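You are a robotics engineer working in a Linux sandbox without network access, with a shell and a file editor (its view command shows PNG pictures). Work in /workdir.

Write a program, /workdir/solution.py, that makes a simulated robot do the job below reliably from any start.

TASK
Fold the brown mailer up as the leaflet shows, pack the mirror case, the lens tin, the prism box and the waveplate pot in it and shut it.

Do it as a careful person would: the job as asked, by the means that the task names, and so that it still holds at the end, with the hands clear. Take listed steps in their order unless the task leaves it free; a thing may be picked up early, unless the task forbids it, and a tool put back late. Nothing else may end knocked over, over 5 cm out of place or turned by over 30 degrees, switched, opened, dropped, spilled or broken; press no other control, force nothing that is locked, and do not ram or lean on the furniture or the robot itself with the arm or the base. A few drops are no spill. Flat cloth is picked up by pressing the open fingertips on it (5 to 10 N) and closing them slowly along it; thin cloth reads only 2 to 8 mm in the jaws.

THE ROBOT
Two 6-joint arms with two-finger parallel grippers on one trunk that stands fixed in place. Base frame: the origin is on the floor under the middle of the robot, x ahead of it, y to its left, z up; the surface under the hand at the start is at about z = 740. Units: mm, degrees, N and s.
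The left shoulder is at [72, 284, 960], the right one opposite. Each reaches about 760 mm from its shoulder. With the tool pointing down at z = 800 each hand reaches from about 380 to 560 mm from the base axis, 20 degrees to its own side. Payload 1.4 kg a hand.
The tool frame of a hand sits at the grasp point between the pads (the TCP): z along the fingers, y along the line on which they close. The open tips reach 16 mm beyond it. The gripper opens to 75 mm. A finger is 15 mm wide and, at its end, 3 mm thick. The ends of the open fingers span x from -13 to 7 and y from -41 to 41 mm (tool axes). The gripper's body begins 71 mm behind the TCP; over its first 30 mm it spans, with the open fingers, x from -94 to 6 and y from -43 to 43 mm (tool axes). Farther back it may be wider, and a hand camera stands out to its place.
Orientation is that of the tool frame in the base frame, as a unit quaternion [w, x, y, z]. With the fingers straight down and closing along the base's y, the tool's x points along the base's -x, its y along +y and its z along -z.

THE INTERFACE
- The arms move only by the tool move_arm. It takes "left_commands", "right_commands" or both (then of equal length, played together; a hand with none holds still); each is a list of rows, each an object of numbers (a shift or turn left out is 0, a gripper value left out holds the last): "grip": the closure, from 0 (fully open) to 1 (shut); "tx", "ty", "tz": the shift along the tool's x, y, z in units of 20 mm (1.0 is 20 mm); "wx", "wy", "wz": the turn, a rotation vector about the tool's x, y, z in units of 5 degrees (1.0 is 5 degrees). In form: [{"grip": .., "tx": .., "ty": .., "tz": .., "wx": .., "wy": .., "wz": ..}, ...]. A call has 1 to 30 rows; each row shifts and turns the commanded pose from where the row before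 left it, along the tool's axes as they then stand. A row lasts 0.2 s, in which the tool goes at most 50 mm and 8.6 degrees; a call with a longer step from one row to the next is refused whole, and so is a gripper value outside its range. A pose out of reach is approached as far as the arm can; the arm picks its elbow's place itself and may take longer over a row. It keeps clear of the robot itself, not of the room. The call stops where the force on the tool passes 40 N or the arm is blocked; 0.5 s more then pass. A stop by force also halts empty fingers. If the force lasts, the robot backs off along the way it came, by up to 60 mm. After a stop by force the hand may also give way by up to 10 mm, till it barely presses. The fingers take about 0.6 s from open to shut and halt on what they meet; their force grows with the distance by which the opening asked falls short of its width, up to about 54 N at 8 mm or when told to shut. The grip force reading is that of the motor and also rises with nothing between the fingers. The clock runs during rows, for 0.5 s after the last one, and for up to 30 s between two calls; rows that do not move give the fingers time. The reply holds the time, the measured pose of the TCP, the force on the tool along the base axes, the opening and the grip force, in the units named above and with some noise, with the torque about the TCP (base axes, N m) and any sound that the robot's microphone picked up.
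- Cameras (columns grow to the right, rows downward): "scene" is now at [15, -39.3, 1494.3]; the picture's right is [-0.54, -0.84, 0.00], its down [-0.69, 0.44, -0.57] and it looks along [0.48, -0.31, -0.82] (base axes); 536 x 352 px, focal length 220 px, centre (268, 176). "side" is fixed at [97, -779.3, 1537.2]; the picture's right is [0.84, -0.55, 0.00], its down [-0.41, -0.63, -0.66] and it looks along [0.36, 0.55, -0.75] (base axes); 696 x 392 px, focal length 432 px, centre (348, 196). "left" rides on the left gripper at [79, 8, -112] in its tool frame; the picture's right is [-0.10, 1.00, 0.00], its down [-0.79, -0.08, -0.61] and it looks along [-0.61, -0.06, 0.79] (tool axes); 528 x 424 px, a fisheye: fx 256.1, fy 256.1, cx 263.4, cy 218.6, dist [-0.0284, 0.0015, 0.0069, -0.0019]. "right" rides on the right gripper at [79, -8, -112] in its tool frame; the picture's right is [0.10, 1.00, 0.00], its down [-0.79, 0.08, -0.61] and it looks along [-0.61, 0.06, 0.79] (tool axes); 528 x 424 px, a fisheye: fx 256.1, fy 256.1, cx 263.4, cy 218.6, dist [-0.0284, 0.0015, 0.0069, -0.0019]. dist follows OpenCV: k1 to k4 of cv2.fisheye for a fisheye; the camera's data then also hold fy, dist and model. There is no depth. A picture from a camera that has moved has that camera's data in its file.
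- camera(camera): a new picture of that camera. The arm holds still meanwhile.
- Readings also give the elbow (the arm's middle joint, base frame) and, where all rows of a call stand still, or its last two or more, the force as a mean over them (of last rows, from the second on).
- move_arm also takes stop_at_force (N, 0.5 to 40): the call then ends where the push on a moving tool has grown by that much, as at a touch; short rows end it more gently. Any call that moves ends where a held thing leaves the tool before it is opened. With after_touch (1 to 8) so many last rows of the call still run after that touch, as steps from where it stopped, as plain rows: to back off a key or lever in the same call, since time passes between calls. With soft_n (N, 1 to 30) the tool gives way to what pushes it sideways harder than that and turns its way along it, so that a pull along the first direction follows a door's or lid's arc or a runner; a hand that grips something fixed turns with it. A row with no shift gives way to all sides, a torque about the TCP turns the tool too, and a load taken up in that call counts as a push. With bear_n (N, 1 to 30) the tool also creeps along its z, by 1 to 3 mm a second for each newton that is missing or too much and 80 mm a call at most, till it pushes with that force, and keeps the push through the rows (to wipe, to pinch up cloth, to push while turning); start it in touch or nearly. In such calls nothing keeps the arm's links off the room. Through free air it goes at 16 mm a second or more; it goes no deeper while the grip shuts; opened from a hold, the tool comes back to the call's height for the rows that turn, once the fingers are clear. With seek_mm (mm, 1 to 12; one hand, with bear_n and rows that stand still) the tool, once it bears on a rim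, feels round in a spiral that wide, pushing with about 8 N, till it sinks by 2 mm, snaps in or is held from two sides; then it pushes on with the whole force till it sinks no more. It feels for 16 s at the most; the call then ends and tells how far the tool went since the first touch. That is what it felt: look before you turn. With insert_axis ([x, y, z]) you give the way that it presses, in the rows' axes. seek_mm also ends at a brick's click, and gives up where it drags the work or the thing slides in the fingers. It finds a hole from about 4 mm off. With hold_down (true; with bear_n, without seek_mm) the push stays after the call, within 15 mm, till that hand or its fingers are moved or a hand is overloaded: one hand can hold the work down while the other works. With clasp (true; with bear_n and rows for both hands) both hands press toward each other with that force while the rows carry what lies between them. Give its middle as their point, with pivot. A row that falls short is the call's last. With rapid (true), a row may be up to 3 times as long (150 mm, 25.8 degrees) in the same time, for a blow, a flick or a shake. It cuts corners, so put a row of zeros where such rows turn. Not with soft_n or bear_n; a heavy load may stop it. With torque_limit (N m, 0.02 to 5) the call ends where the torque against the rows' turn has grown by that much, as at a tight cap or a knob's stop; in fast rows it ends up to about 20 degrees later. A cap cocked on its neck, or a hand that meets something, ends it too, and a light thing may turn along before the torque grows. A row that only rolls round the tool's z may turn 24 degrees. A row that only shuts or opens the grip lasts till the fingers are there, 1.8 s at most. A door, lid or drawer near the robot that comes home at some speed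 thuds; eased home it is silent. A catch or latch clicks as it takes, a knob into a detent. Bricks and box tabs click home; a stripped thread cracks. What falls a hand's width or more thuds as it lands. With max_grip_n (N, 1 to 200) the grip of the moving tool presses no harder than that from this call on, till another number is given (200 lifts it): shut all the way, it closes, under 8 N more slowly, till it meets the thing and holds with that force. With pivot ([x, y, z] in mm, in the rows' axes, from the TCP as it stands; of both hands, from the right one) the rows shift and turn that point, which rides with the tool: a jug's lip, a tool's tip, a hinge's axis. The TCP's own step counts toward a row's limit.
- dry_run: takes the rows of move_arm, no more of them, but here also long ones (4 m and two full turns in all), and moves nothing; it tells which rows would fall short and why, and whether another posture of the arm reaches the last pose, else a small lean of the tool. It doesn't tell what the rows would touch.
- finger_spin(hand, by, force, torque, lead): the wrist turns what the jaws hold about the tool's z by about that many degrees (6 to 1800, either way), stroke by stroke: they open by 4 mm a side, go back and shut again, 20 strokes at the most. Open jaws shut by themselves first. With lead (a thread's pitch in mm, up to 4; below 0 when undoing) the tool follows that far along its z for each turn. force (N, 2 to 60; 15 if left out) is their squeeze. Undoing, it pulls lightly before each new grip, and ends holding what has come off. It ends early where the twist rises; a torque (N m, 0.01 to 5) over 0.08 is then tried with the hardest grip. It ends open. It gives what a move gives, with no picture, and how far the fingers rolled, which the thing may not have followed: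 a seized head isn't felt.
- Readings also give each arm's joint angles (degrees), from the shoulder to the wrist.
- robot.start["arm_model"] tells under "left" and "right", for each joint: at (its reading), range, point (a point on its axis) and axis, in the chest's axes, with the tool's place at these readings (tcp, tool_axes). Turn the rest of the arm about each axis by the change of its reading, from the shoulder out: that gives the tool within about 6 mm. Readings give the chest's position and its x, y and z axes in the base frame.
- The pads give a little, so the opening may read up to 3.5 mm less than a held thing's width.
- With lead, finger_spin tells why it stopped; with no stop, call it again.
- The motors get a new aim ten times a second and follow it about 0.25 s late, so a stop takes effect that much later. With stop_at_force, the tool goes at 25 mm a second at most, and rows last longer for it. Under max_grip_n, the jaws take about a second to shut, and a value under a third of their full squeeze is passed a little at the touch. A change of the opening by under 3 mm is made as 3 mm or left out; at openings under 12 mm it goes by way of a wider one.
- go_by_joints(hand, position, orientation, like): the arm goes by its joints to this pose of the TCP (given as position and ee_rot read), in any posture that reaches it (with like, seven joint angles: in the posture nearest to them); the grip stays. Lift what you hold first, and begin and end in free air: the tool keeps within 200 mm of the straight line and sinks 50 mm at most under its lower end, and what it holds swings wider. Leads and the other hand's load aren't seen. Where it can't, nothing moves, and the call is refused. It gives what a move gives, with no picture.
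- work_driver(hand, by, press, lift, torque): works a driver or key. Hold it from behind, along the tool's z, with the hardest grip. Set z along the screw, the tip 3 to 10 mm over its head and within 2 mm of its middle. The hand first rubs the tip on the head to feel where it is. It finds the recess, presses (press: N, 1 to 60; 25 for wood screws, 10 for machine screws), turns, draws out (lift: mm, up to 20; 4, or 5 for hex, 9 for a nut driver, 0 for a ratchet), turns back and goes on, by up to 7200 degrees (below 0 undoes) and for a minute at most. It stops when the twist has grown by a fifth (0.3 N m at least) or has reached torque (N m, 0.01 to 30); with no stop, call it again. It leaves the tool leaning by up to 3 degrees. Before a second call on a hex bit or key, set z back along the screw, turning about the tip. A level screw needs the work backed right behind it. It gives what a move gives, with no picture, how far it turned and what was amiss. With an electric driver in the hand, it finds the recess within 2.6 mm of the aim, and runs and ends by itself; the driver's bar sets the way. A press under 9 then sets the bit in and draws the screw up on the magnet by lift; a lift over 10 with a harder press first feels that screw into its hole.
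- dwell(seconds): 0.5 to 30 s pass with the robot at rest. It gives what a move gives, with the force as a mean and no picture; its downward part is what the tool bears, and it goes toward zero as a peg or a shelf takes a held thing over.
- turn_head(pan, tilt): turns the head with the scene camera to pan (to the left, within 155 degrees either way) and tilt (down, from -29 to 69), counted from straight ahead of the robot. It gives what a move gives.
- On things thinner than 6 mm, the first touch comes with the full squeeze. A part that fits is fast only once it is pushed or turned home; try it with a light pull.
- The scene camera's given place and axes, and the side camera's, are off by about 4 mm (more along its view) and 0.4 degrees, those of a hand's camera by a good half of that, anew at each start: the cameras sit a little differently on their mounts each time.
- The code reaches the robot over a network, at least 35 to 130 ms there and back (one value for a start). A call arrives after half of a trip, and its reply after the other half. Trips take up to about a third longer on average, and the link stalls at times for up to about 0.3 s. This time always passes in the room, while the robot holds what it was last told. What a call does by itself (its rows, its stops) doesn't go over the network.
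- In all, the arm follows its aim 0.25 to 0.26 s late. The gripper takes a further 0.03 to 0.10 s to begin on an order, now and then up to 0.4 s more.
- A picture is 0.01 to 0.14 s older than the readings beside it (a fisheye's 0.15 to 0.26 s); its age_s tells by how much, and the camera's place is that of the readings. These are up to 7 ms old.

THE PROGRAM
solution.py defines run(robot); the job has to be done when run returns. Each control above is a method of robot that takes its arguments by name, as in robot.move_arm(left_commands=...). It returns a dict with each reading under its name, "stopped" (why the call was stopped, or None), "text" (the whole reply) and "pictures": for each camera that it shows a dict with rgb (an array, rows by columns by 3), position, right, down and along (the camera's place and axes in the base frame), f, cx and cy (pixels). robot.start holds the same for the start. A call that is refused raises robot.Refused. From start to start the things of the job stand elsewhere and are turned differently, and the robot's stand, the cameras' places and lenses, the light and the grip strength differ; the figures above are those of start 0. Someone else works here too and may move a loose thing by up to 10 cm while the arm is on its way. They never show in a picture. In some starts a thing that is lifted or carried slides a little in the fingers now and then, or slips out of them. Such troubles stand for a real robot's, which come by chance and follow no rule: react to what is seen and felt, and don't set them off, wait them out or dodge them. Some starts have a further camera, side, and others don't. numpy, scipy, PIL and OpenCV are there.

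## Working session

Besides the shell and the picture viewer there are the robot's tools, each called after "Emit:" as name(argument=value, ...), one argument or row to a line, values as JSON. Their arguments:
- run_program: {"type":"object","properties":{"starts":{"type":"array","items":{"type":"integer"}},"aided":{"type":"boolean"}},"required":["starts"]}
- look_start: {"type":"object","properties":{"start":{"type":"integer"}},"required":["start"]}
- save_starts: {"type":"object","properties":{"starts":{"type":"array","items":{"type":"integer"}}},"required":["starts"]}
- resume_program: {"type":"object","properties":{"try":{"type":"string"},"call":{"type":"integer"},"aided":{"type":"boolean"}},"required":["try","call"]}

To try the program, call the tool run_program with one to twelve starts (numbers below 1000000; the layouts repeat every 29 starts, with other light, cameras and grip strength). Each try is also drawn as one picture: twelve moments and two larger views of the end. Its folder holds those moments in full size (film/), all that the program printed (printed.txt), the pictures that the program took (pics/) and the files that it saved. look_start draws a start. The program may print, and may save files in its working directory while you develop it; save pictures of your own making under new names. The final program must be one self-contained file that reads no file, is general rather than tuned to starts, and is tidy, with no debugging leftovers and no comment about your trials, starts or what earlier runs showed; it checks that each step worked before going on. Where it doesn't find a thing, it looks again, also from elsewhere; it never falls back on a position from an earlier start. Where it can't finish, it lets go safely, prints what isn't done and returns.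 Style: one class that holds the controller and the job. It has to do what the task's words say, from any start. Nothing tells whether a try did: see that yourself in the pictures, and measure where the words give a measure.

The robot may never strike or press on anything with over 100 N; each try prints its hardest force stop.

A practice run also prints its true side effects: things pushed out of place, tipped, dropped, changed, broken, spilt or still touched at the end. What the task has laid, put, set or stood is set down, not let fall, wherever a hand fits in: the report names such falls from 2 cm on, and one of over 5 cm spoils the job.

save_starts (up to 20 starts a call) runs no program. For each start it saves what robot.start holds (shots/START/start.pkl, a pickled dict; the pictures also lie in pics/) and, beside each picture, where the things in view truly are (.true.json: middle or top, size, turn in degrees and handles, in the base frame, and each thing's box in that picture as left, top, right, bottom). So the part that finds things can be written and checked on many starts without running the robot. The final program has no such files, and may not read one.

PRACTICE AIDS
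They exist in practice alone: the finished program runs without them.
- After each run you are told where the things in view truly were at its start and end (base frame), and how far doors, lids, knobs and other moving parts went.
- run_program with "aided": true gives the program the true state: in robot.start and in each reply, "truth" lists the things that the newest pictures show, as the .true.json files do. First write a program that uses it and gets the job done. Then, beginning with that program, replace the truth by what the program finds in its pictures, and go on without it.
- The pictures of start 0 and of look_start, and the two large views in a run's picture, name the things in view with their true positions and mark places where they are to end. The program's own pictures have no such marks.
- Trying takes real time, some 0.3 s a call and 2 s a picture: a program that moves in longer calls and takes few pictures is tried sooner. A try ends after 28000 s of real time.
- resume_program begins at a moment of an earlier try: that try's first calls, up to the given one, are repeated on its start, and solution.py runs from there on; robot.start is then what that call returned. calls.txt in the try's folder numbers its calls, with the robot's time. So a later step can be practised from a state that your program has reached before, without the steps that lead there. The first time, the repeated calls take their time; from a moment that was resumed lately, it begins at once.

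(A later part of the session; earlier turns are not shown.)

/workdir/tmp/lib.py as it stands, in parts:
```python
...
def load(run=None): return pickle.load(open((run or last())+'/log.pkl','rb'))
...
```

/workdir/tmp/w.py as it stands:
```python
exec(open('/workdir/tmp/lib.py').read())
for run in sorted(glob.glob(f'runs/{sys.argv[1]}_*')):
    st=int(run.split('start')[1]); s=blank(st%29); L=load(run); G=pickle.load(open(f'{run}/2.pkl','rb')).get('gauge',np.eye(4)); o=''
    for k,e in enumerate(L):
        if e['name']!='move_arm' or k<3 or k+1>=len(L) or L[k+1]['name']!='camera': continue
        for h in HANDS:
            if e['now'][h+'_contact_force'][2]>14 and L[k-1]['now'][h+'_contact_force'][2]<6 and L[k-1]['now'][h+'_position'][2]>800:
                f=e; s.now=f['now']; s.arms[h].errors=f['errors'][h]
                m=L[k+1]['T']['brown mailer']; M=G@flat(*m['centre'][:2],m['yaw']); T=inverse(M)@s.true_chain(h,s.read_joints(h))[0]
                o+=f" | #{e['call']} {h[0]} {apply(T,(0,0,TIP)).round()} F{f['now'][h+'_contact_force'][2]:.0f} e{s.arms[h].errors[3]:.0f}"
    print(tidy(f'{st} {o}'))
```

```bash
cd /workdir && cat src/d_see.py src/f_job.py; cat dev/devx.py dev/full.py
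```

```text
    # ------------------------------------------------------------------ the scene camera

    def glance(self, pan=0):
        """A picture from the scene camera, with the camera's true pose."""
        if pan != self.pan:
            self.call('turn_head', pan=pan, tilt=60)
            self.pan = pan
        picture = self.call('camera', camera='scene')['pictures']['scene']
        return picture, camera_pose(picture) @ shift(self.eye_error)

    def hidden(self, camera, low, shape, step):
        """The part of a top view of the table that the robot hides."""
        mask = np.zeros(shape, np.uint8)
        from_head = camera[2, 3] > TABLE + 500
        mask[:, :max(0, int(((cast(camera, TRUNK_EDGE) if from_head else TRUNK_EDGE)[0] - low[0]) / step))] = 1
        for hand in HANDS if from_head else ():
            for *point, radius in self.spheres(hand, self.read_joints(hand)):
                scale = (camera[2, 3] - TABLE) / (camera[2, 3] - point[2])
                middle = ((cast(camera, np.array(point)) - low) / step).round().astype(int)
                cv2.circle(mask, middle.tolist(), int((radius + 12) * scale / step), 1, -1)
        return mask > 0

    def card_view(self, picture, camera, low, size, step):
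        """A top view of how much each spot looks like brown card, and where it shows either card or table.

        Card in shade is less brown, so each spot is compared with the card next to it.
        """
        image = top_view(picture, camera, low, size, step)
        light = image.mean(-1)
        seen = (light > 12) & ~self.hidden(camera, low, light.shape, step)
        warmth = (image[..., 0] - image[..., 2]) / (image[..., 0] + image[..., 2])
        lit = seen & (light > .6 * np.percentile(light[seen], 70))
        rough = warmth - np.percentile(warmth[lit], 30)
        table = lit & ~grow(blur(rough, 4 / step) > .1, 12 / step) & (rough > -.1)
        local = [blur(values * table, 50 / step) / (blur(table, 50 / step) + 1e-6) for values in (warmth, light)]
        warmth -= local[0]
        usual = np.median(warmth[lit & (warmth > .1)])
        smooth = blur(warmth, 2 / step)
        nearby = cv2.dilate(smooth * seen, np.ones((int(14 / step) | 1,) * 2))
        card = np.clip(warmth / np.clip(nearby, .5 * usual, usual), ~grow(smooth < .35 * usual, 6 / step), 1)
        for x, y, radius in self.clutter + [(*place[:2], 45) for place in self.things.values()]:
            rows, columns = np.ogrid[:len(seen), :len(seen[0])]
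            seen &= np.hypot(low[0] + step * columns - x, low[1] + step * rows - y) > radius
        dark = blur(light, 2 / step) < .66 * local[1]
        if len(self.locked) == len(HANDS):     # the box's shaded walls are hardly browner than the table at their feet
            card[~dark & (smooth < .55 * usual) & grow(dark & (card > .6), 16 / step)] = 0
        return card, seen & ~grow(dark & ~grow(card > .6, 3 / step), 3 / step)

    @staticmethod
    def silhouette(camera, frame, angles, low, shape, step):
        """The mailer as the camera sees it against the table, in a top view."""
        mask = np.zeros((shape[0] * 3, shape[1] * 3), np.uint8)
        for corners in panel_corners(angles):
            fill(mask, (cast(camera, apply(frame, corners)) - low) / step * 3 + 1, 255)
        return cv2.resize(mask, shape[::-1], interpolation=cv2.INTER_AREA) / np.float32(255)

    def search_mailer(self, picture, camera, angles, yaws):
        """The mailer's rough frame, anywhere on the table, at one of these yaws."""
        low, step = np.array([-200., -900.]), 6.
        card, seen = self.card_view(picture, camera, low, (1300, 1800), step)
        evidence, middle, best = ((2 * card - 1) * seen).astype(np.float32), apply(self.mailer, MIDDLE)[:2], []
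        for yaw in yaws:
            frame = flat(*middle, yaw) @ pose(np.negative(MIDDLE))
            template = self.silhouette(camera, frame, angles, middle - 390, (130, 130), step)
            _, score, _, corner = cv2.minMaxLoc(cv2.matchTemplate(evidence, template, cv2.TM_CCORR))
            best.append((score, *(frame[:2, 3] + low + np.multiply(corner, step) + 390 - middle), yaw))
        return flat(*max(best)[1:])

    def fit_mailer(self, picture, camera, mailer, angles, spreads):
        """Fits the mailer's silhouette from a frame and angles on. spreads names what may change: creases,
        'place' or the 'camera'. The result tells how much of the outline agrees with the card that is seen.
        """
        step, low = 2., mailer[:2, 3] + 40 * mailer[:2, 1] - 380
        card, seen = self.card_view(picture, camera, low, (760, 760), step)
        surely = np.clip((card - .35) / .55, 0, 1)     # the card casts a warm glow on the table next to it
        measured = [name for name in spreads if name in PANELS]
        spread = np.r_[np.full(3, spreads.get('place', 0.)), np.multiply((4, 4, 6, .4, .4, .4), spreads.get('camera', 0.)),
                       [spreads[name] for name in measured], 1]
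        nudges = np.r_[1, 1, .4, 1, 1, 3, .08, .08, .3, [.4 if name in ('back wall', 'lid') else 1.5 for name in measured], 0]
        free = np.flatnonzero(spread)

        def state(values):
            changed = {name: angles.get(name, 0) + value for name, value in zip(measured, values[9:])}
            return mailer @ shift([*values[:2], 0, 0, 0, values[2]]), {**angles, **changed}

        def drawn(values):
            frame, folds = state(values)
            return self.silhouette(camera, inverse(camera @ shift(values[3:9]) @ inverse(camera)) @ frame, folds,
                                   low, card.shape, step)

        def missed(values, sigma):
            model = drawn(values)
            edge = np.hypot(*np.gradient(blur(model, 1), step))
            return model, edge, blur((surely - blur(model, 1) - values[-1] * edge) * seen, sigma)

        def cost(values, miss, limit):
            return limit ** 2 * np.arctan((miss / limit) ** 2).sum() + ((values[free] / spread[free]) ** 2).sum()

        values = np.zeros(len(spread))
        for sigma, limit in [(8, 1), (8, 1), (5, .5), (5, .5), (3, .3), (2, .3), (1.5, .2), (1, .2), (1, .2)]:
            model, edge, miss = missed(values, sigma)
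            changes = [(drawn(values + nudges * (np.arange(len(values)) == i)) - model) / nudges[i] for i in free[:-1]]
            slopes = np.array([blur(blur(change, 1) * seen, sigma) for change in changes] + [blur(edge * seen, sigma)])
            slopes, prior = slopes.reshape(len(free), -1), 1 / spread[free] ** 2
            weighted = slopes / (1 + (miss.ravel() / limit) ** 4)
            stride = np.zeros(len(values))
            stride[free] = np.linalg.solve(weighted @ slopes.T + np.diag(prior), weighted @ miss.ravel() - prior * values[free])
            values = min((values + share * stride for share in (0, .3, 1, 1.8)),
                         key=lambda tried: cost(tried, missed(tried, sigma)[2], limit))
        model = drawn(values) > .5
        wrong = (model != (card > .5)) & seen
        rim = grow(model, 5) & grow(~model, 5) & seen
        return SimpleNamespace(state=state(values), eye=values[3:9], agrees=1 - wrong[rim].mean(),
                               wrong=wrong.sum() + 6 * ((values[9:-1] / spread[9:-1]) ** 2).sum())

    def locate(self, *outcomes, hand=None, **spreads):
        """Finds the mailer again, with the scene camera or a hand's, and tells whether it lies where it did.

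        The outcomes are sets of angles that its creases may have by now. The spreads name the
        creases to be measured, with how many degrees they may be off those.
        """
        spreads = {'place': 10, **creases(**spreads)}
        guesses = [{**self.angles, **outcome} for outcome in outcomes or [{}]]
        for pan in (0, 0, 25, -25):
            picture, camera = self.look(hand) if hand else self.glance(pan)
            fits = [self.fit_mailer(picture, camera, self.mailer, angles, spreads) for angles in guesses]
            if max(fit.agrees for fit in fits) < .86:
                yaws = yaw_of(self.mailer) + np.arange(-40, 41, 4)
                fits += [self.fit_mailer(picture, camera, self.search_mailer(picture, camera, angles, yaws), angles, spreads)
                         for angles in guesses]
            fit = min(fits, key=lambda fit: fit.wrong)
            self.report(fits, fit, spreads)
            if fit.agrees > .7:
                change = inverse(self.mailer) @ fit.state[0]
                self.mailer, self.angles = fit.state
                return np.hypot(*change[:2, 3]) < 14 and abs(yaw_of(change)) < 5
        raise RuntimeError('the mailer is not to be seen as it should be')

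    def survey(self):
        """Finds the flat blank, and what else on the table looks like card."""
        self.home()
        picture, camera = self.glance()
        self.mailer = self.search_mailer(picture, camera, {}, range(0, 360, 4))
        self.locate(place=20)
        card, seen = self.card_view(picture, camera, MAP_LOW, MAP_SIZE, MAP_STEP)
        blank = grow(self.silhouette(camera, self.mailer, {}, MAP_LOW, card.shape, MAP_STEP) > 0, 12 / MAP_STEP)
        count, patches = cv2.connectedComponents(((card > .5) & seen & ~blank).astype(np.uint8))
        for patch in range(1, count):
            (x, y), radius = cv2.minEnclosingCircle(np.argwhere(patches == patch)[:, ::-1].astype(np.float32))
            x, y = MAP_LOW + MAP_STEP * np.array([x, y])
            if x > 600 and abs(y) < 450 and radius > 3:
                self.clutter.append((x, y, MAP_STEP * radius + 8))

    # ------------------------------------------------------------------ laying the blank out

    def calibrate(self, views):
        """Learns the errors of the arms and of the scene camera from views of the flat blank."""
        self.lies.append([*self.mailer[:2, 3], yaw_of(self.mailer)])
        middle, known = apply(self.mailer, MIDDLE), len(self.views)
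        start = self.mailer
        for hand in HANDS:
            out = -SIDE[hand]
            for x, y, z, heading, ahead, outward in views:
                point = (x, out * y + .5 * middle[1], z)
                heading = out * heading + .5 * np.degrees(np.arctan2(middle[1], 400))
                self.swing({hand: aim(point, lean(heading, ahead, out * outward), width=75)}, WORLD, still=2)
                self.view_blank(hand)
            self.home(hand)
        self.mailer = start
        self.locate()
        stayed = np.abs(self.mailer - start)[:2, 3].max() < 4 and abs(yaw_of(inverse(start) @ self.mailer)) < 1
        worked = stayed and all(sum(view[0] == hand for view in self.views[known:]) > 1 for hand in HANDS)
        if not worked:
            del self.views[known:]
        self.fit_arms()
        if not worked:
            raise RuntimeError('the hand cameras have not seen the blank lie still')
        self.mailer = self.placed
        self.eye_error += self.fit_mailer(*self.glance(), self.mailer, {}, {'camera': 1}).eye

    def stroke(self, goal):
        """Plans as much of the way to a lie as two fingertips can slide the blank: their tracks on the table."""
        start = np.r_[apply(self.mailer, MIDDLE)[:2], yaw_of(self.mailer)]
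        end = np.r_[apply(flat(*goal), MIDDLE)[:2], start[2] + wrap(goal[2] - start[2])]
        spots = np.array([(x, y, CARD + 1) for x in range(-220, 221, 20) for y in range(-110, 301, 20)
                          if abs(x) < (85 if y > 115 else 230 if abs(y) < 50 else 145)]) - MIDDLE
        apart = np.linalg.norm(spots[:, None] - spots, axis=-1)
        for share in (1, .7, .5, .35, .2):
            lies = np.linspace(start, start + share * (end - start), 6)
            tracks = np.array([apply(flat(*lie), spots) for lie in lies])
            strain = {}
            for hand in HANDS:
                distances = self.facing(hand, tracks)[1]
                fits = ((tracks[..., 0] > 305) & (distances > 245) & (distances < 535)).all(0)
                strain[hand] = np.where(fits, np.maximum(distances.max(0) - 430, 0), np.inf)
            clear = (tracks[:, :, None, 1] - tracks[:, None, :, 1]).min(0) > 180
            merit = np.where(clear & (apart > 250), np.minimum(apart, 330) - .5 * (strain['left'][:, None] + strain['right']), -np.inf)
            if merit.max() > -np.inf:
                pair = np.unravel_index(merit.argmax(), merit.shape)
                return {hand: tracks[:, spot] for hand, spot in zip(HANDS, pair)}, flat(*lies[-1]) @ pose(np.negative(MIDDLE))
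        raise RuntimeError('the mailer is out of reach')

    def slide(self, goal, press=6.):
        """Presses two fingertips on the flat blank and slides it toward a lie."""
        def touching(hand, point, height=0., force=(0, 0, 0)):
            bearing, distance = self.facing(hand, point)
            return aim(point + (0, 0, height), turn(z=bearing) @ lean(0, -np.clip((distance - 380) / 5, 0, 30)), force, 0)

        tracks, frame = self.stroke(goal)
        paths = {hand: [touching(hand, point, 0, (.5 * press + .4) * along - (0, 0, press))
                        for point, along in zip(track, unit(np.gradient(track, axis=0)))] for hand, track in tracks.items()}
        self.swing({hand: touching(hand, track[0], 90) for hand, track in tracks.items()}, WORLD)
        self.move({hand: [touching(hand, track[0], 12)] for hand, track in tracks.items()}, WORLD)
        self.move({hand: [touching(hand, track[0]), touching(hand, track[0], 0, (0, 0, -press)), paths[hand][0]]
                   for hand, track in tracks.items()}, WORLD, mm=5)
        self.move({hand: path[1:-1] for hand, path in paths.items()}, WORLD, mm=12)
        self.guide({hand: path[-1:] for hand, path in paths.items()}, (1, 1, 0), WORLD, mm=12)
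        self.move({hand: [touching(hand, track[-1], 0, (0, 0, -press))] for hand, track in tracks.items()}, WORLD)
        self.rise(*HANDS, height=90)
        self.mailer = frame
        self.home()
        self.locate(place=25)

    def find_blank(self):
        """Finds the flat blank, learns from it and chooses to which side its lid is to point."""
        self.survey()
        self.calibrate(FIRST_VIEWS)
        self.first = min(HANDS, key=lambda hand: abs(wrap(SIDEWAYS[hand][2] - yaw_of(self.mailer))))

    def clear_table(self):
        """Sets aside the things that are in the way of the folding or hard to reach."""
        self.find_things()
        self.table = self.bare_table()
        for attempt in range(8):
            crowded = self.crowded(SIDEWAYS[self.first])
            waiting = [name for name in self.things if not self.is_ready(name, crowded)]
            if waiting:
                self.set_aside(waiting[attempt % len(waiting)], crowded)
                self.find_things()

    def lay_out(self):
        """Slides the blank to the table's middle, with its lid to one side."""
        for _ in range(6):
            if self.lies_at(SIDEWAYS[self.first], 14, 4.5):
                self.calibrate(SECOND_VIEWS)
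                return
            self.slide(SIDEWAYS[self.first])

    # ------------------------------------------------------------------ checks

    def blank_is_known(self):
        self.locate(place=25)
        return bool(self.views)

    def table_is_clear(self):
        self.locate(place=25)
        crowded = self.crowded(SIDEWAYS[self.first])
        return len(self.things) == len(THINGS) and all(self.is_ready(name, crowded) for name in self.things)

    def blank_is_laid_out(self):
        self.locate()
        return self.lies_at(SIDEWAYS[self.first], 20, 6)

    def walls_are_loose(self, _):
        self.locate(*[creases(front_wall=front, back_wall=back) for front, back in ((28, 8), (5, 8), (0, 0))],
                    place=6, front_wall=6, back_wall=2)
        return self.angles['front wall'] > 14

    def back_wall_stands(self, _):
        self.locate(*[creases(back_wall=angle, left_back_ear=-angle / 9, right_back_ear=-angle / 9) for angle in (86, 50, 8)],
                    front_wall=5, back_wall=10, lid=3)
        return self.angles['back wall'] > 78

    def front_wall_stands(self, _):
        self.locate(*[creases(front_wall=angle, left_front_ear=-angle / 9, right_front_ear=-angle / 9) for angle in (87, 55, 20)],
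                    front_wall=10, back_wall=5, lid=2)
        return self.angles['front wall'] > 74

    def ears_are_in(self, worker):
        ears = f'{worker} front ear', f'{worker} back ear'
        self.locate(dict.fromkeys(ears, 90), dict.fromkeys(ears, 0), place=6, back_wall=5)
        return self.angles[ears[1]] > 45

    def side_is_raised(self, worker):
        wall = f'{worker} outer wall'
        self.locate({wall: 40}, {wall: 0}, place=6, back_wall=3, **{wall: 8})
        return self.angles[wall] > 26

    def back_wall_is_square(self, _):
        self.locate(creases(back_wall=88), {}, place=4, back_wall=5)
        return self.angles['back wall'] > 85

    def side_is_locked(self, worker):
        panels = [f'{worker} {name}' for name in ('outer wall', 'wall top', 'inner wall')]
        self.locate(*[dict(zip(panels, angles)) for angles in ((90, 85, 95), (45, 50, 25), (40, 0, 0))], place=6, lid=2)
        return worker in self.locked and self.angles[panels[0]] > 80

    def wing_is_folded(self, worker):
        wing = f'{worker} wing'
        self.locate(*[{wing: angle} for angle in (102, 60, 5)], lid=4, **{wing: 10})
        return self.angles[wing] > 94

    def flap_is_folded(self, _):
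        self.locate(creases(lid=-15, tuck_flap=55), {}, lid=6, tuck_flap=10)
        return self.angles['tuck flap'] > 35

    def is_packed(self, name):
        """A thing that has been taken over the box is packed if it is seen in there, or else nowhere outside."""
        if name not in self.look_inside():
            self.find_things()
        self.home()
        self.locate(lid=3, tuck_flap=3, left_wing=6, right_wing=6)
        return name in self.packed

    def is_shut(self, worker):
        """From the head a lid that is half open looks like a shut one, so a hand looks from the side."""
        outcomes = [creases(lid=lid, tuck_flap=tuck) for lid, tuck in ((90, 90), (75, 97), (47, 67), (-10, 55))]
        self.locate(*outcomes, lid=4, tuck_flap=5)
        self.assign(worker)
        self.swing({worker: aim((210, 40, 160), lean(90, 45), width=75)}, still=2)
        self.locate(*outcomes, hand=worker, place=4, lid=8, tuck_flap=5)
        self.home(worker)
        return self.angles['lid'] > 86

    # ------------------------------------------------------------------ the job

    def steps(self):
        """The steps in their order: what each is for, its action, its check and what both are given."""
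        first, second = self.first, OTHER[self.first]
        return [
            ('find the blank', self.find_blank, self.blank_is_known),
            ('clear the table', self.clear_table, self.table_is_clear),
            ('lay the blank out', self.lay_out, self.blank_is_laid_out),
            ('loosen the walls', self.loosen_walls, self.walls_are_loose, first),
            ('stand the back wall up', self.fold_back_wall, self.back_wall_stands, first),
            ('stand the front wall up', self.fold_front_wall, self.front_wall_stands, first),
            *[(f'fold the {hand} ears in', self.fold_ears, self.ears_are_in, hand) for hand in (first, second)],
            *[(f'raise the {hand} side', self.raise_side, self.side_is_raised, hand) for hand in (second, first)],
            ('square the back wall', self.square_back_wall, self.back_wall_is_square, first),
            *[(f'roll the {hand} side in', self.roll_side, self.side_is_locked, hand) for hand in (first, second)],
            *[(f'fold the {hand} wing', self.fold_wing, self.wing_is_folded, hand) for hand in (first, second)],
            ('fold the tuck flap', self.fold_tuck, self.flap_is_folded, 'right'),
            *[(f'pack the {name}', self.put_in, self.is_packed, name) for name in SLOTS],
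            ('shut the lid', self.shut_lid, self.is_shut, 'left'),
        ]

    def retreat(self):
        """Sets down what is carried, lets go of the mailer, draws the fingers out of it and takes both hands home."""
        with suppress(RuntimeError):
            if self.carrying:
                self.take_back()
        self.carrying = self.holder = None
        for hand in HANDS:
            tool, width = self.true_chain(hand, self.arms[hand].joints)[0], self.now[hand + '_width']
            width = min(75, width + 20) if width > .8 else 0
            with suppress(RuntimeError):
                self.move({hand: [aim(apply(tool, (0, 0, TIP - 2)), tool[:3, :3], width=width)]}, WORLD, still=2)
                self.move({hand: [aim(apply(tool, (0, 0, TIP - 60)), tool[:3, :3])]}, WORLD, mm=15)
            with suppress(RuntimeError):
                self.rise(hand, height=120)
        self.home()

    def attempt(self, purpose, action, check, *arguments):
        """Tries a step once, and tells whether it has worked. After a mishap it frees the hands and looks again."""
        try:
            action(*arguments)
            return check(*arguments)
        except RuntimeError as mishap:
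            print(f'Trying to {purpose}: {mishap}')
            self.note(f'MISHAP {purpose}: {mishap}')
        self.retreat()
        check(*arguments)
        return False

    def do_job(self):
        for number in range(len(self.steps())):
            step = self.steps()[number]
            try:
                if not any(self.attempt(*step) for _ in range(TRIES)):
                    raise RuntimeError(f'I could not {step[0]}')
            except Exception as trouble:
                with suppress(RuntimeError):
                    self.retreat()
                print(f'Stopped: {trouble}. Not done:', '; '.join(step[0] for step in self.steps()[number:]))
                return
        print('The mailer is folded, packed and shut.')

import pickle, os
np.set_printoptions(precision=1, suppress=True, linewidth=200)
SHORT={'front wall':'FW','back wall':'BW','lid':'LID','tuck flap':'TK','left front ear':'LFE','right front ear':'RFE','left back ear':'LBE','right back ear':'RBE','left outer wall':'LO','left wall top':'LT','left inner wall':'LI','right outer wall':'RO','right wall top':'RT','right inner wall':'RI','left lid wing':'LW','right lid wing':'RW'}
def tidy(o): return re.sub(r'\[ +','[',re.sub(r' +',' ',o.replace('. ',' ').replace('.]',']').replace('-0 ','0 ').replace('-0]','0]')))
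class Dev(MailerPacker):
    side=1; gauge=np.eye(4)
    def __init__(s, robot, state=None):
        s.log=[]; s.calls=0; s.T={}; s.shown={}; s.lines=[]
        if state:
            s.pan=0; s.holder=None; s.grip=-68; s.first='right'; s.__dict__.update(pickle.load(open(f'/workdir/{state}.pkl','rb'))); s.robot=robot; s.now=robot.start if 'left_position' in robot.start else s.now
        else: super().__init__(robot)
        for a in s.arms.values(): a.errors=np.r_[a.errors,0,0,0][:19]
        s.lines=[]; s.take(robot.start)
    def say(s,o): s.lines.append(tidy(o))
    def remark(s,c,o):
        if c: s.say('  ! '+o)
    def take(s,r):
        s.T.update({t['name']:t for t in r.get('truth',[])})
    def call(s,name,**kw):
        r=super().call(name,**kw); s.calls+=1; s.take(r)
        for l in r['text'].split('\n'):
            if not l.startswith(('left_','right_','chest','head','clock','taken')) and 'allow a turn' not in l and 'stops so far' not in l and 'hardest press' not in l and l.strip(): s.say(f'   >> {s.calls} {l[:200]}')
        s.log.append(dict(name=name,call=s.calls,reply=r,now={k:v for k,v in s.now.items() if k not in('pictures','truth')},errors={h:a.errors.copy() for h,a in s.arms.items()},mailer=s.mailer.copy(),T=dict(s.T),angles=dict(s.angles),eye=s.eye_error.copy(),things=dict(s.things),clutter=s.clutter))
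        return r
    def keep(s,name):
        s.say(f'== state {name} {s.steps()[name][0]} call {s.calls}')
        pickle.dump({k:v for k,v in s.__dict__.items() if k not in ('robot','log')},open(f'{name}.pkl','wb'))
    def go(s,after=None,until=None):
        for k in range(0 if after is None else int(after)+1,len(s.steps()) if until is None else int(until)+1):
            st=s.steps()[k]
            for n in range(TRIES):
                if s.attempt(*st): break
                s.say(f'RETRY {st[0]} #{s.calls}')
            else: raise RuntimeError('could not '+st[0])
            s.keep(k)
    def save(s): pickle.dump(s.log,open('log.pkl','wb')); open('notes.txt','w').write('\n'.join(s.lines)+'\n')
    def pic(s,c='scene'):
        try: return s.look(c) if c in HANDS else s.call('camera',camera=c)
        except RuntimeError: return None
    def true_lie(s):
        m=s.T['brown mailer']; return [m['centre'][0],m['centre'][1],m['yaw']]
    def sync(s): s.mailer=flat(*s.true_lie())
    def ang(s): return {v:s.T['brown mailer '+k]['now'] for k,v in SHORT.items() if 'brown mailer '+k in s.T}
    def note(s,tag,*hands,frame=None,thing=None):
        o=f'{tag} #{s.calls}'; frame=s.work() if frame is None else frame
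        if 'brown mailer' in s.T:
            m=s.T['brown mailer']; D=inverse(s.mailer)@s.gauge@flat(*s.true_lie()); o+=f' d={D[0,3]:.0f},{D[1,3]:.0f},{yaw_of(D):.0f}'+(f' tilt {m["tilt"]}' if m.get('tilt') else '')
            for k,v in s.ang().items():
                if abs(v-s.shown.get(k,0))>1.5: o+=f' {k}={v:.0f}'; s.shown[k]=v
        if thing and thing[0] in s.T: t=s.T[thing[0]]; o+=f' true-est {apply(s.gauge,t["centre"])[:2]-thing[1][:2]} z{t["centre"][2]:.0f} yaw {t["yaw"]:.0f} tilt {t["tilt"]}'
        for h in hands:
            want=apply(inverse(frame)@s.true_chain(h,s.arms[h].joints)[0],(0,0,TIP)); tip=apply(inverse(frame)@s.tool(h),(0,0,TIP))
            o+=f' | {h[0]} {tip.round(0)} e{(tip-want).round(0)} F{(np.array(s.now[h+"_contact_force"])@frame[:3,:3]).round(0)} w{s.now[h+"_width"]:.1f}'
        s.say(o)
    def report(s,fits,fit,spreads):
        s.log and s.log[-1].setdefault('fits',[]).append((s.mailer.copy(),dict(s.angles),s.eye_error.copy(),spreads,(fit.state[0],dict(fit.state[1]))))
        A=s.ang(); old=s.mailer; s.mailer=fit.state[0]
        s.note(f'  fit {fit.agrees:.2f}'+(' w'+'/'.join(str(int(f.wrong)) for f in fits) if len(fits)>1 else '')+''.join(f" {v}~{fit.state[1].get(k,0):.0f}"+(f"({A[v]:.0f})" if v in A else '') for k,v in ((k.replace('lid wing','wing'),v) for k,v in SHORT.items()) if k in spreads)); s.mailer=old
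    def view_blank(s,hand):
        n=len(s.views); before=s.arms[hand].errors.copy(); ok=super().view_blank(hand)
        if not ok: s.say(f'  no view {hand}')
        return ok
    def calibrate(s,views):
        ok=True; super().calibrate(views); f=s.fit_arms(); r=f.fun[44+3*len(s.lies):].reshape(-1,6)
        if 'brown mailer' in s.T: s.gauge=s.mailer@inverse(flat(*s.true_lie()))
        s.say(f'cal {ok} {[a.errors[:6].round(1) for a in s.arms.values()]} eye {s.eye_error} gauge {np.r_[s.mailer[:2,3]-s.true_lie()[:2],yaw_of(s.gauge)] if "brown mailer" in s.T else ""} res mm {(np.linalg.norm(r[:,:3],axis=1)*.6).round(1)}'); return ok
def run(robot):
    global D
    D=None
    try: job(robot); print('DONE',D.calls)
    except Exception as e:
        import traceback; o=f'ABORT #{D.calls} {e!r} '+' '.join(f'{f.name}:{f.lineno}' for f in traceback.extract_tb(e.__traceback__)[2:]); print(o); D.say(o); D.pic('scene'); D.pic('side'); D.note('end')
    finally:
        if D is not None: D.save()
def dev(robot,state=None):
    global D
    D=Dev(robot,state); return D
def job(robot):
    dev(robot).go()
```

```bash
cd /workdir && ls runs | tail -15; d=$(ls -d runs/*074*start62*); echo $d; ls $d; grep -n -A14 -B6 "MISHAP" $d/notes.txt | cut -c1-200; python3 tmp/w.py 074
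```

```text
073_start18
073_start19
073_start20
073_start22
073_start23
074_start54
074_start55
074_start56
074_start57
074_start58
074_start60
074_start61
074_start62
074_start65
074_start66
runs/074_start62
0.pkl
1.pkl
10.pkl
11.pkl
12.pkl
13.pkl
14.pkl
15.pkl
16.pkl
17.pkl
18.pkl
19.pkl
2.pkl
20.pkl
3.pkl
4.pkl
5.pkl
6.pkl
7.pkl
8.pkl
9.pkl
calls.txt
film
film.png
log.pkl
notes.txt
pics
printed.txt
solution.py
111-things {'mirr': 0.84, 'pris': 0.83, 'wave': 0.8, 'lens': 0.68} #335 d=0,-0,1
112- fit 0.92 LID~-14(-16) TK~54(56) #336 d=-0,0,1
113-see prism box 0.71 [0.1 1.4 -0.6] #338 d=-0,0,1 true-est [2.3 -1.6] z749 yaw -80 tilt 0
114-guide [1 0 1] #340 d=-0,0,1 | r [376 -104 26] e[0 -1 -2] F[-1 -1 0] w64.1
115-down #341 d=-0,0,1 | r [280 -377 747] e[-1 0 -1] F[0 -1 1] w64.1
116- >> 344 stopped in row 6 (right hand): the held thing left the tool; the commanded pose is now the measured one
117:MISHAP pack the prism box: stopped in row 6 (right hand): the held thing left the tool; the commanded pose is now the measured one #344 d=-0,0,1
118-things {'mirr': 0.84, 'pris': 0.82, 'wave': 0.81, 'lens': 0.67} #363 d=-0,0,1
119- fit 0.92 LID~-14(-16) TK~55(56) LW~104(103) RW~106(103) #367 d=0,-0,1
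120-RETRY pack the prism box #367
121-things {'mirr': 0.85, 'pris': 0.82, 'wave': 0.81, 'lens': 0.68} #371 d=0,-0,1
122- fit 0.92 LID~-14(-16) TK~55(56) #372 d=-0,-0,1
123-see prism box 0.67 [-0.6 1.8 0.1] #374 d=-0,-0,1 true-est [2.7 -2 ] z749 yaw -69 tilt 0
124-guide [1 0 1] #376 d=-0,-0,1 | r [355 -86 27] e[-1 -1 -1] F[0 0 1] w63.8
125-down #377 d=-0,-0,1 | r [299 -356 747] e[-1 1 -1] F[0 -1 1] w63.8
126-guide [-1 2 0] #382 d=-0,-0,1 | r [-25 22 37] e[1 -2 -1] F[2 -1 1] w39.1
127-placed #384 d=-0,-0,1 | r [-24 33 11] e[2 -2 2] F[1 -1 2] w39.1
128-packed #388 d=-0,-0,1 true-est [-1.9 -0.2] z752 yaw 1 tilt 0
129-inside prism box 0.82 #392 d=-0,-0,1 true-est [0 2] z752 yaw 1 tilt 0
130- fit 0.93 LID~-14(-16) TK~55(56) LW~104(103) RW~106(103) #396 d=-0,-0,1
131-== state 16 pack the prism box call 396
--
144-things {'mirr': 0.85, 'lens': 0.69, 'pris': 0.49, 'wave': 0.38} #429 d=-0,0,1
145- fit 0.93 LID~-14(-16) TK~55(56) #430 d=0,0,1
146-see mirror case 0.79 [0.7 1.7 -0.5] #432 d=0,0,1 true-est [-3.7 -2.2] z749 yaw 21 tilt 0
147-guide [0 0 0] #434 d=0,0,1 | l [-458 -84 27] e[1 0 -1] F[0 0 1] w74.9
148-down #435 d=0,0,1 | l [292 457 748] e[0 0 0] F[0 0 1] w74.9
149- >> 438 stopped in row 13 (left hand): the held thing left the tool; the commanded pose is now the measured one
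150:MISHAP pack the mirror case: stopped in row 13 (left hand): the held thing left the tool; the commanded pose is now the measured one #438 d=0,0,1
151-inside prism box 0.75 #453 d=0,0,1 true-est [-0.3 2 ] z752 yaw 0 tilt 0
152-inside waveplate pot 0.66 #453 d=0,0,1 true-est [0.5 3 ] z752 yaw -57 tilt 0
153-things {'mirr': 0.81, 'lens': 0.68, 'pris': 0.5, 'wave': 0.37} #457 d=0,0,1
154- fit 0.93 LID~-14(-16) TK~55(56) LW~106(103) RW~108(103) #461 d=0,0,1
155-RETRY pack the mirror case #461
156-things {'mirr': 0.81, 'lens': 0.68, 'pris': 0.5, 'wave': 0.38} #465 d=0,0,1
157- fit 0.92 LID~-14(-16) TK~55(56) #466 d=-0,-0,1
158-see mirror case 0.78 [-0.5 -0.4 0.4] #468 d=-0,-0,1 true-est [-1.8 0.1] z749 yaw -27 tilt 0
159-guide [1 0 1] #470 d=-0,-0,1 | l [-364 -31 27] e[-1 -1 -1] F[-1 0 1] w74.9
160-down #471 d=-0,-0,1 | l [345 363 747] e[-1 1 -1] F[0 0 0] w74.9
161-guide [0 1 0] #476 d=-0,-0,1 | l [33 -28 37] e[0 -1 -1] F[0 0 0] w50.9
162-placed #478 d=-0,-0,1 | l [33 -25 11] e[0 -2 2] F[-1 -2 3] w50.9
163-packed #482 d=-0,1,1 RW=98 true-est [-1.3 -0.8] z752 yaw 0 tilt 0
164-inside prism box 0.74 #486 d=-0,1,1 true-est [-0.6 2.1] z752 yaw 0 tilt 0
54 | #329 l [-106 -8 59] F26 e0 | #496 r [105 -4 61] F27 e-3
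55 | #332 l [-104 -5 62] F27 e-4 | #464 r [107 -9 60] F24 e2
56 | #306 l [-108 -6 60] F27 e0 | #438 r [107 -7 61] F27 e-2
57 | #337 l [-107 -8 59] F26 e-1 | #504 r [107 -5 61] F26 e0
58 | #337 l [-105 -8 59] F25 e1 | #469 r [106 -8 60] F25 e2
60 | #345 l [-106 -7 60] F26 e-2 | #478 r [104 -10 60] F26 e1
61 | #200 l [-65 -71 32] F15 e7 | #247 l [-66 -70 30] F16 e7 | #334 l [-92 -11 44] F19 e7 | #339 l [-107 -12 58] F22 e7 | #481 r [106 -6 62] F26 e-1
62 | #318 l [-106 -8 60] F25 e0 | #522 r [105 -9 60] F25 e2
65 | #344 l [-106 -4 62] F28 e-6 | #476 r [106 -10 60] F25 e1
66 | #390 l [-107 -7 60] F24 e1 | #522 r [106 -8 59] F24 e4
```

```bash
cd /workdir; grep -h "wing max\|state 1[34]" -A1 runs/074_start5[4-6]/notes.txt | cut -c1-170
```

```text
wing max #309 d=-0,-0,-1 BW=85 LID=-10 RW=172 | r [59 75 121] e[-3 8 10] F[1 -2 0] w0.0
 fit 0.92 w522/693/1991 LID~-2(-1) RW~102(103) #313 d=0,-0,-1 BW=89 LID=-1 RW=103
== state 13 fold the right wing call 313
 fit 0.90 LID~-1(-1) #318 d=0,-1,-1
wing max #322 d=0,-0,-1 LID=-9 LW=172 | l [64 74 115] e[2 6 4] F[1 -2 -1] w0.0
 fit 0.93 w396/497/1475 LID~-2(-1) LW~104(103) #326 d=-0,0,-1 LID=-1 LW=103
== state 14 fold the left wing call 326
 fit 0.94 LID~-2(-1) #330 d=0,0,-1 LT=95 LI=86
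--
wing max #312 d=-1,-2,0 BW=85 LID=-10 LW=172 | l [60 76 122] e[-2 8 11] F[1 -1 -1] w0.0
 fit 0.95 w345/451/1017 LID~-1(-2) LW~104(103) #316 d=-1,-2,0 BW=89 LID=-2 LW=103
== state 13 fold the left wing call 316
 fit 0.96 LID~-1(-2) #321 d=-1,-2,-0
wing max #325 d=-1,-1,0 LID=-10 RW=172 | r [62 72 109] e[0 4 -2] F[1 -2 0] w0.0
 fit 0.96 w272/396/1349 LID~-1(-1) RW~104(103) #329 d=-1,-1,0 LID=-1 RW=103
== state 14 fold the right wing call 329
 fit 0.95 LID~-1(-1) #333 d=-1,-2,0 LT=95 LI=86
--
wing max #286 d=-0,-1,0 FW=89 LID=-10 RW=172 | r [61 76 120] e[-1 8 9] F[0 0 0] w0.0
 fit 0.92 w600/733/1260 LID~-1(-1) RW~102(103) #290 d=0,-1,0 LID=-1 RW=103
== state 13 fold the right wing call 290
 fit 0.92 LID~-1(-1) #295 d=0,-1,0
wing max #299 d=0,-1,0 LID=-9 LW=172 | l [62 75 116] e[0 7 5] F[0 -1 -1] w0.0
 fit 0.94 w608/740/1264 LID~-1(-1) LW~104(103) #303 d=-0,-1,0 LID=-1 LW=103
== state 14 fold the left wing call 303
 fit 0.93 LID~-1(-1) #307 d=-1,-1,-0
```

```bash
cd /workdir && python3 - <<'E'
import json,glob
f=sorted(glob.glob('shots/0/**/*.true.json',recursive=True))
print(f)
d=json.load(open(f[0]))
for t in (d if isinstance(d,list) else d.get('things',d)): print(json.dumps(t)[:420])
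E
```

```text
['shots/0/pics/000_left.true.json', 'shots/0/pics/000_right.true.json', 'shots/0/pics/000_scene.true.json', 'shots/0/pics/000_side.true.json']
{"name": "brown mailer", "centre": [538.0, -261.0, 741.0], "size": [216.0, 133.0, 3.0], "yaw": 85.0, "tilt": 0, "foot_top_z": [740.0, 743.0], "box": [106, 245, 219, 293]}
{"name": "mirror case", "centre": [512.0, 135.0, 749.0], "size": [52.0, 52.0, 18.0], "yaw": -21.0, "tilt": 0, "foot_top_z": [740.0, 758.0]}
{"name": "brown mailer inside", "top": [534.0, -261.0, 743.0], "size": [172.0, 106.0], "yaw": 85.0}
{"name": "lens tin", "centre": [360.0, 123.0, 749.0], "size": [48.0, 48.0, 18.0], "yaw": -129.0, "tilt": 0, "foot_top_z": [740.0, 758.0], "box": [348, 145, 384, 181]}
{"name": "prism box", "centre": [263.0, -500.0, 749.0], "size": [58.0, 40.0, 18.0], "yaw": 87.0, "tilt": 0, "foot_top_z": [740.0, 758.0], "box": [6, 168, 33, 197]}
{"name": "waveplate pot", "centre": [402.0, -554.0, 749.0], "size": [42.0, 42.0, 18.0], "yaw": -146.0, "tilt": 0, "foot_top_z": [740.0, 758.0], "box": [30, 230, 47, 249]}
{"name": "brown mailer left lid wing", "centre": [331.0, -363.0, 741.0], "handles": [[315.0, -383.0, 741.0]], "moves": "turns", "axis": [-1.0, 0.1, 0.0], "pivot": [337.0, -339.0, 741.0], "now": 0.0, "shut_open": [90.0, 0.0], "box": [55, 163, 99, 224]}
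{"name": "brown mailer tuck flap", "centre": [252.0, -234.0, 741.0], "handles": [[232.0, -232.0, 741.0]], "moves": "turns", "axis": [0.1, 1.0, 0.0], "pivot": [280.0, -236.0, 741.0], "now": -0.0, "shut_open": [90.0, 0.0], "box": [62, 104, 175, 165]}
{"name": "brown mailer right lid wing", "centre": [354.0, -122.0, 741.0], "handles": [[342.0, -99.0, 741.0]], "moves": "turns", "axis": [1.0, -0.1, 0.0], "pivot": [355.0, -146.0, 741.0], "now": 0.0, "shut_open": [90.0, 0.0], "box": [173, 144, 220, 208]}
{"name": "brown mailer lid", "centre": [344.0, -243.0, 741.0], "moves": "turns", "axis": [0.1, 1.0, 0.0], "pivot": [409.0, -249.0, 741.0], "now": 0.0, "shut_open": [90.0, 0.0], "box": [68, 141, 191, 226]}
{"name": "brown mailer left back ear", "centre": [429.0, -386.0, 741.0], "handles": [[430.0, -411.0, 741.0]], "moves": "turns", "axis": [-1.0, 0.1, 0.0], "pivot": [429.0, -356.0, 741.0], "now": 0.0, "shut_open": [90.0, 0.0], "box": [76, 226, 107, 251]}
{"name": "brown mailer back wall", "centre": [440.0, -252.0, 741.0], "moves": "turns", "axis": [0.1, 1.0, 0.0], "pivot": [472.0, -255.0, 741.0], "now": -0.0, "shut_open": [90.0, 0.0], "box": [94, 220, 179, 254]}
{"name": "brown mailer right back ear", "centre": [454.0, -118.0, 741.0], "handles": [[461.0, -94.0, 741.0]], "moves": "turns", "axis": [1.0, -0.1, 0.0], "pivot": [449.0, -147.0, 741.0], "now": 0.0, "shut_open": [90.0, 0.0], "box": [206, 219, 240, 245]}
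{"name": "brown mailer left outer wall", "centre": [524.0, -401.0, 741.0], "moves": "turns", "axis": [-1.0, 0.1, 0.0], "pivot": [527.0, -369.0, 741.0], "now": 0.0, "shut_open": [90.0, 0.0], "box": [84, 248, 126, 292]}
{"name": "brown mailer left wall top", "centre": [521.0, -435.0, 741.0], "moves": "turns", "axis": [-1.0, 0.1, 0.0], "pivot": [521.0, -432.0, 741.0], "now": 0.0, "shut_open": [90.0, 0.0], "box": [83, 251, 109, 289]}
{"name": "brown mailer left inner wall", "centre": [518.0, -469.0, 741.0], "handles": [[516.0, -493.0, 741.0]], "moves": "turns", "axis": [-1.0, 0.1, 0.0], "pivot": [521.0, -439.0, 741.0], "now": 0.0, "shut_open": [90.0, 0.0], "box": [66, 249, 107, 290]}
```

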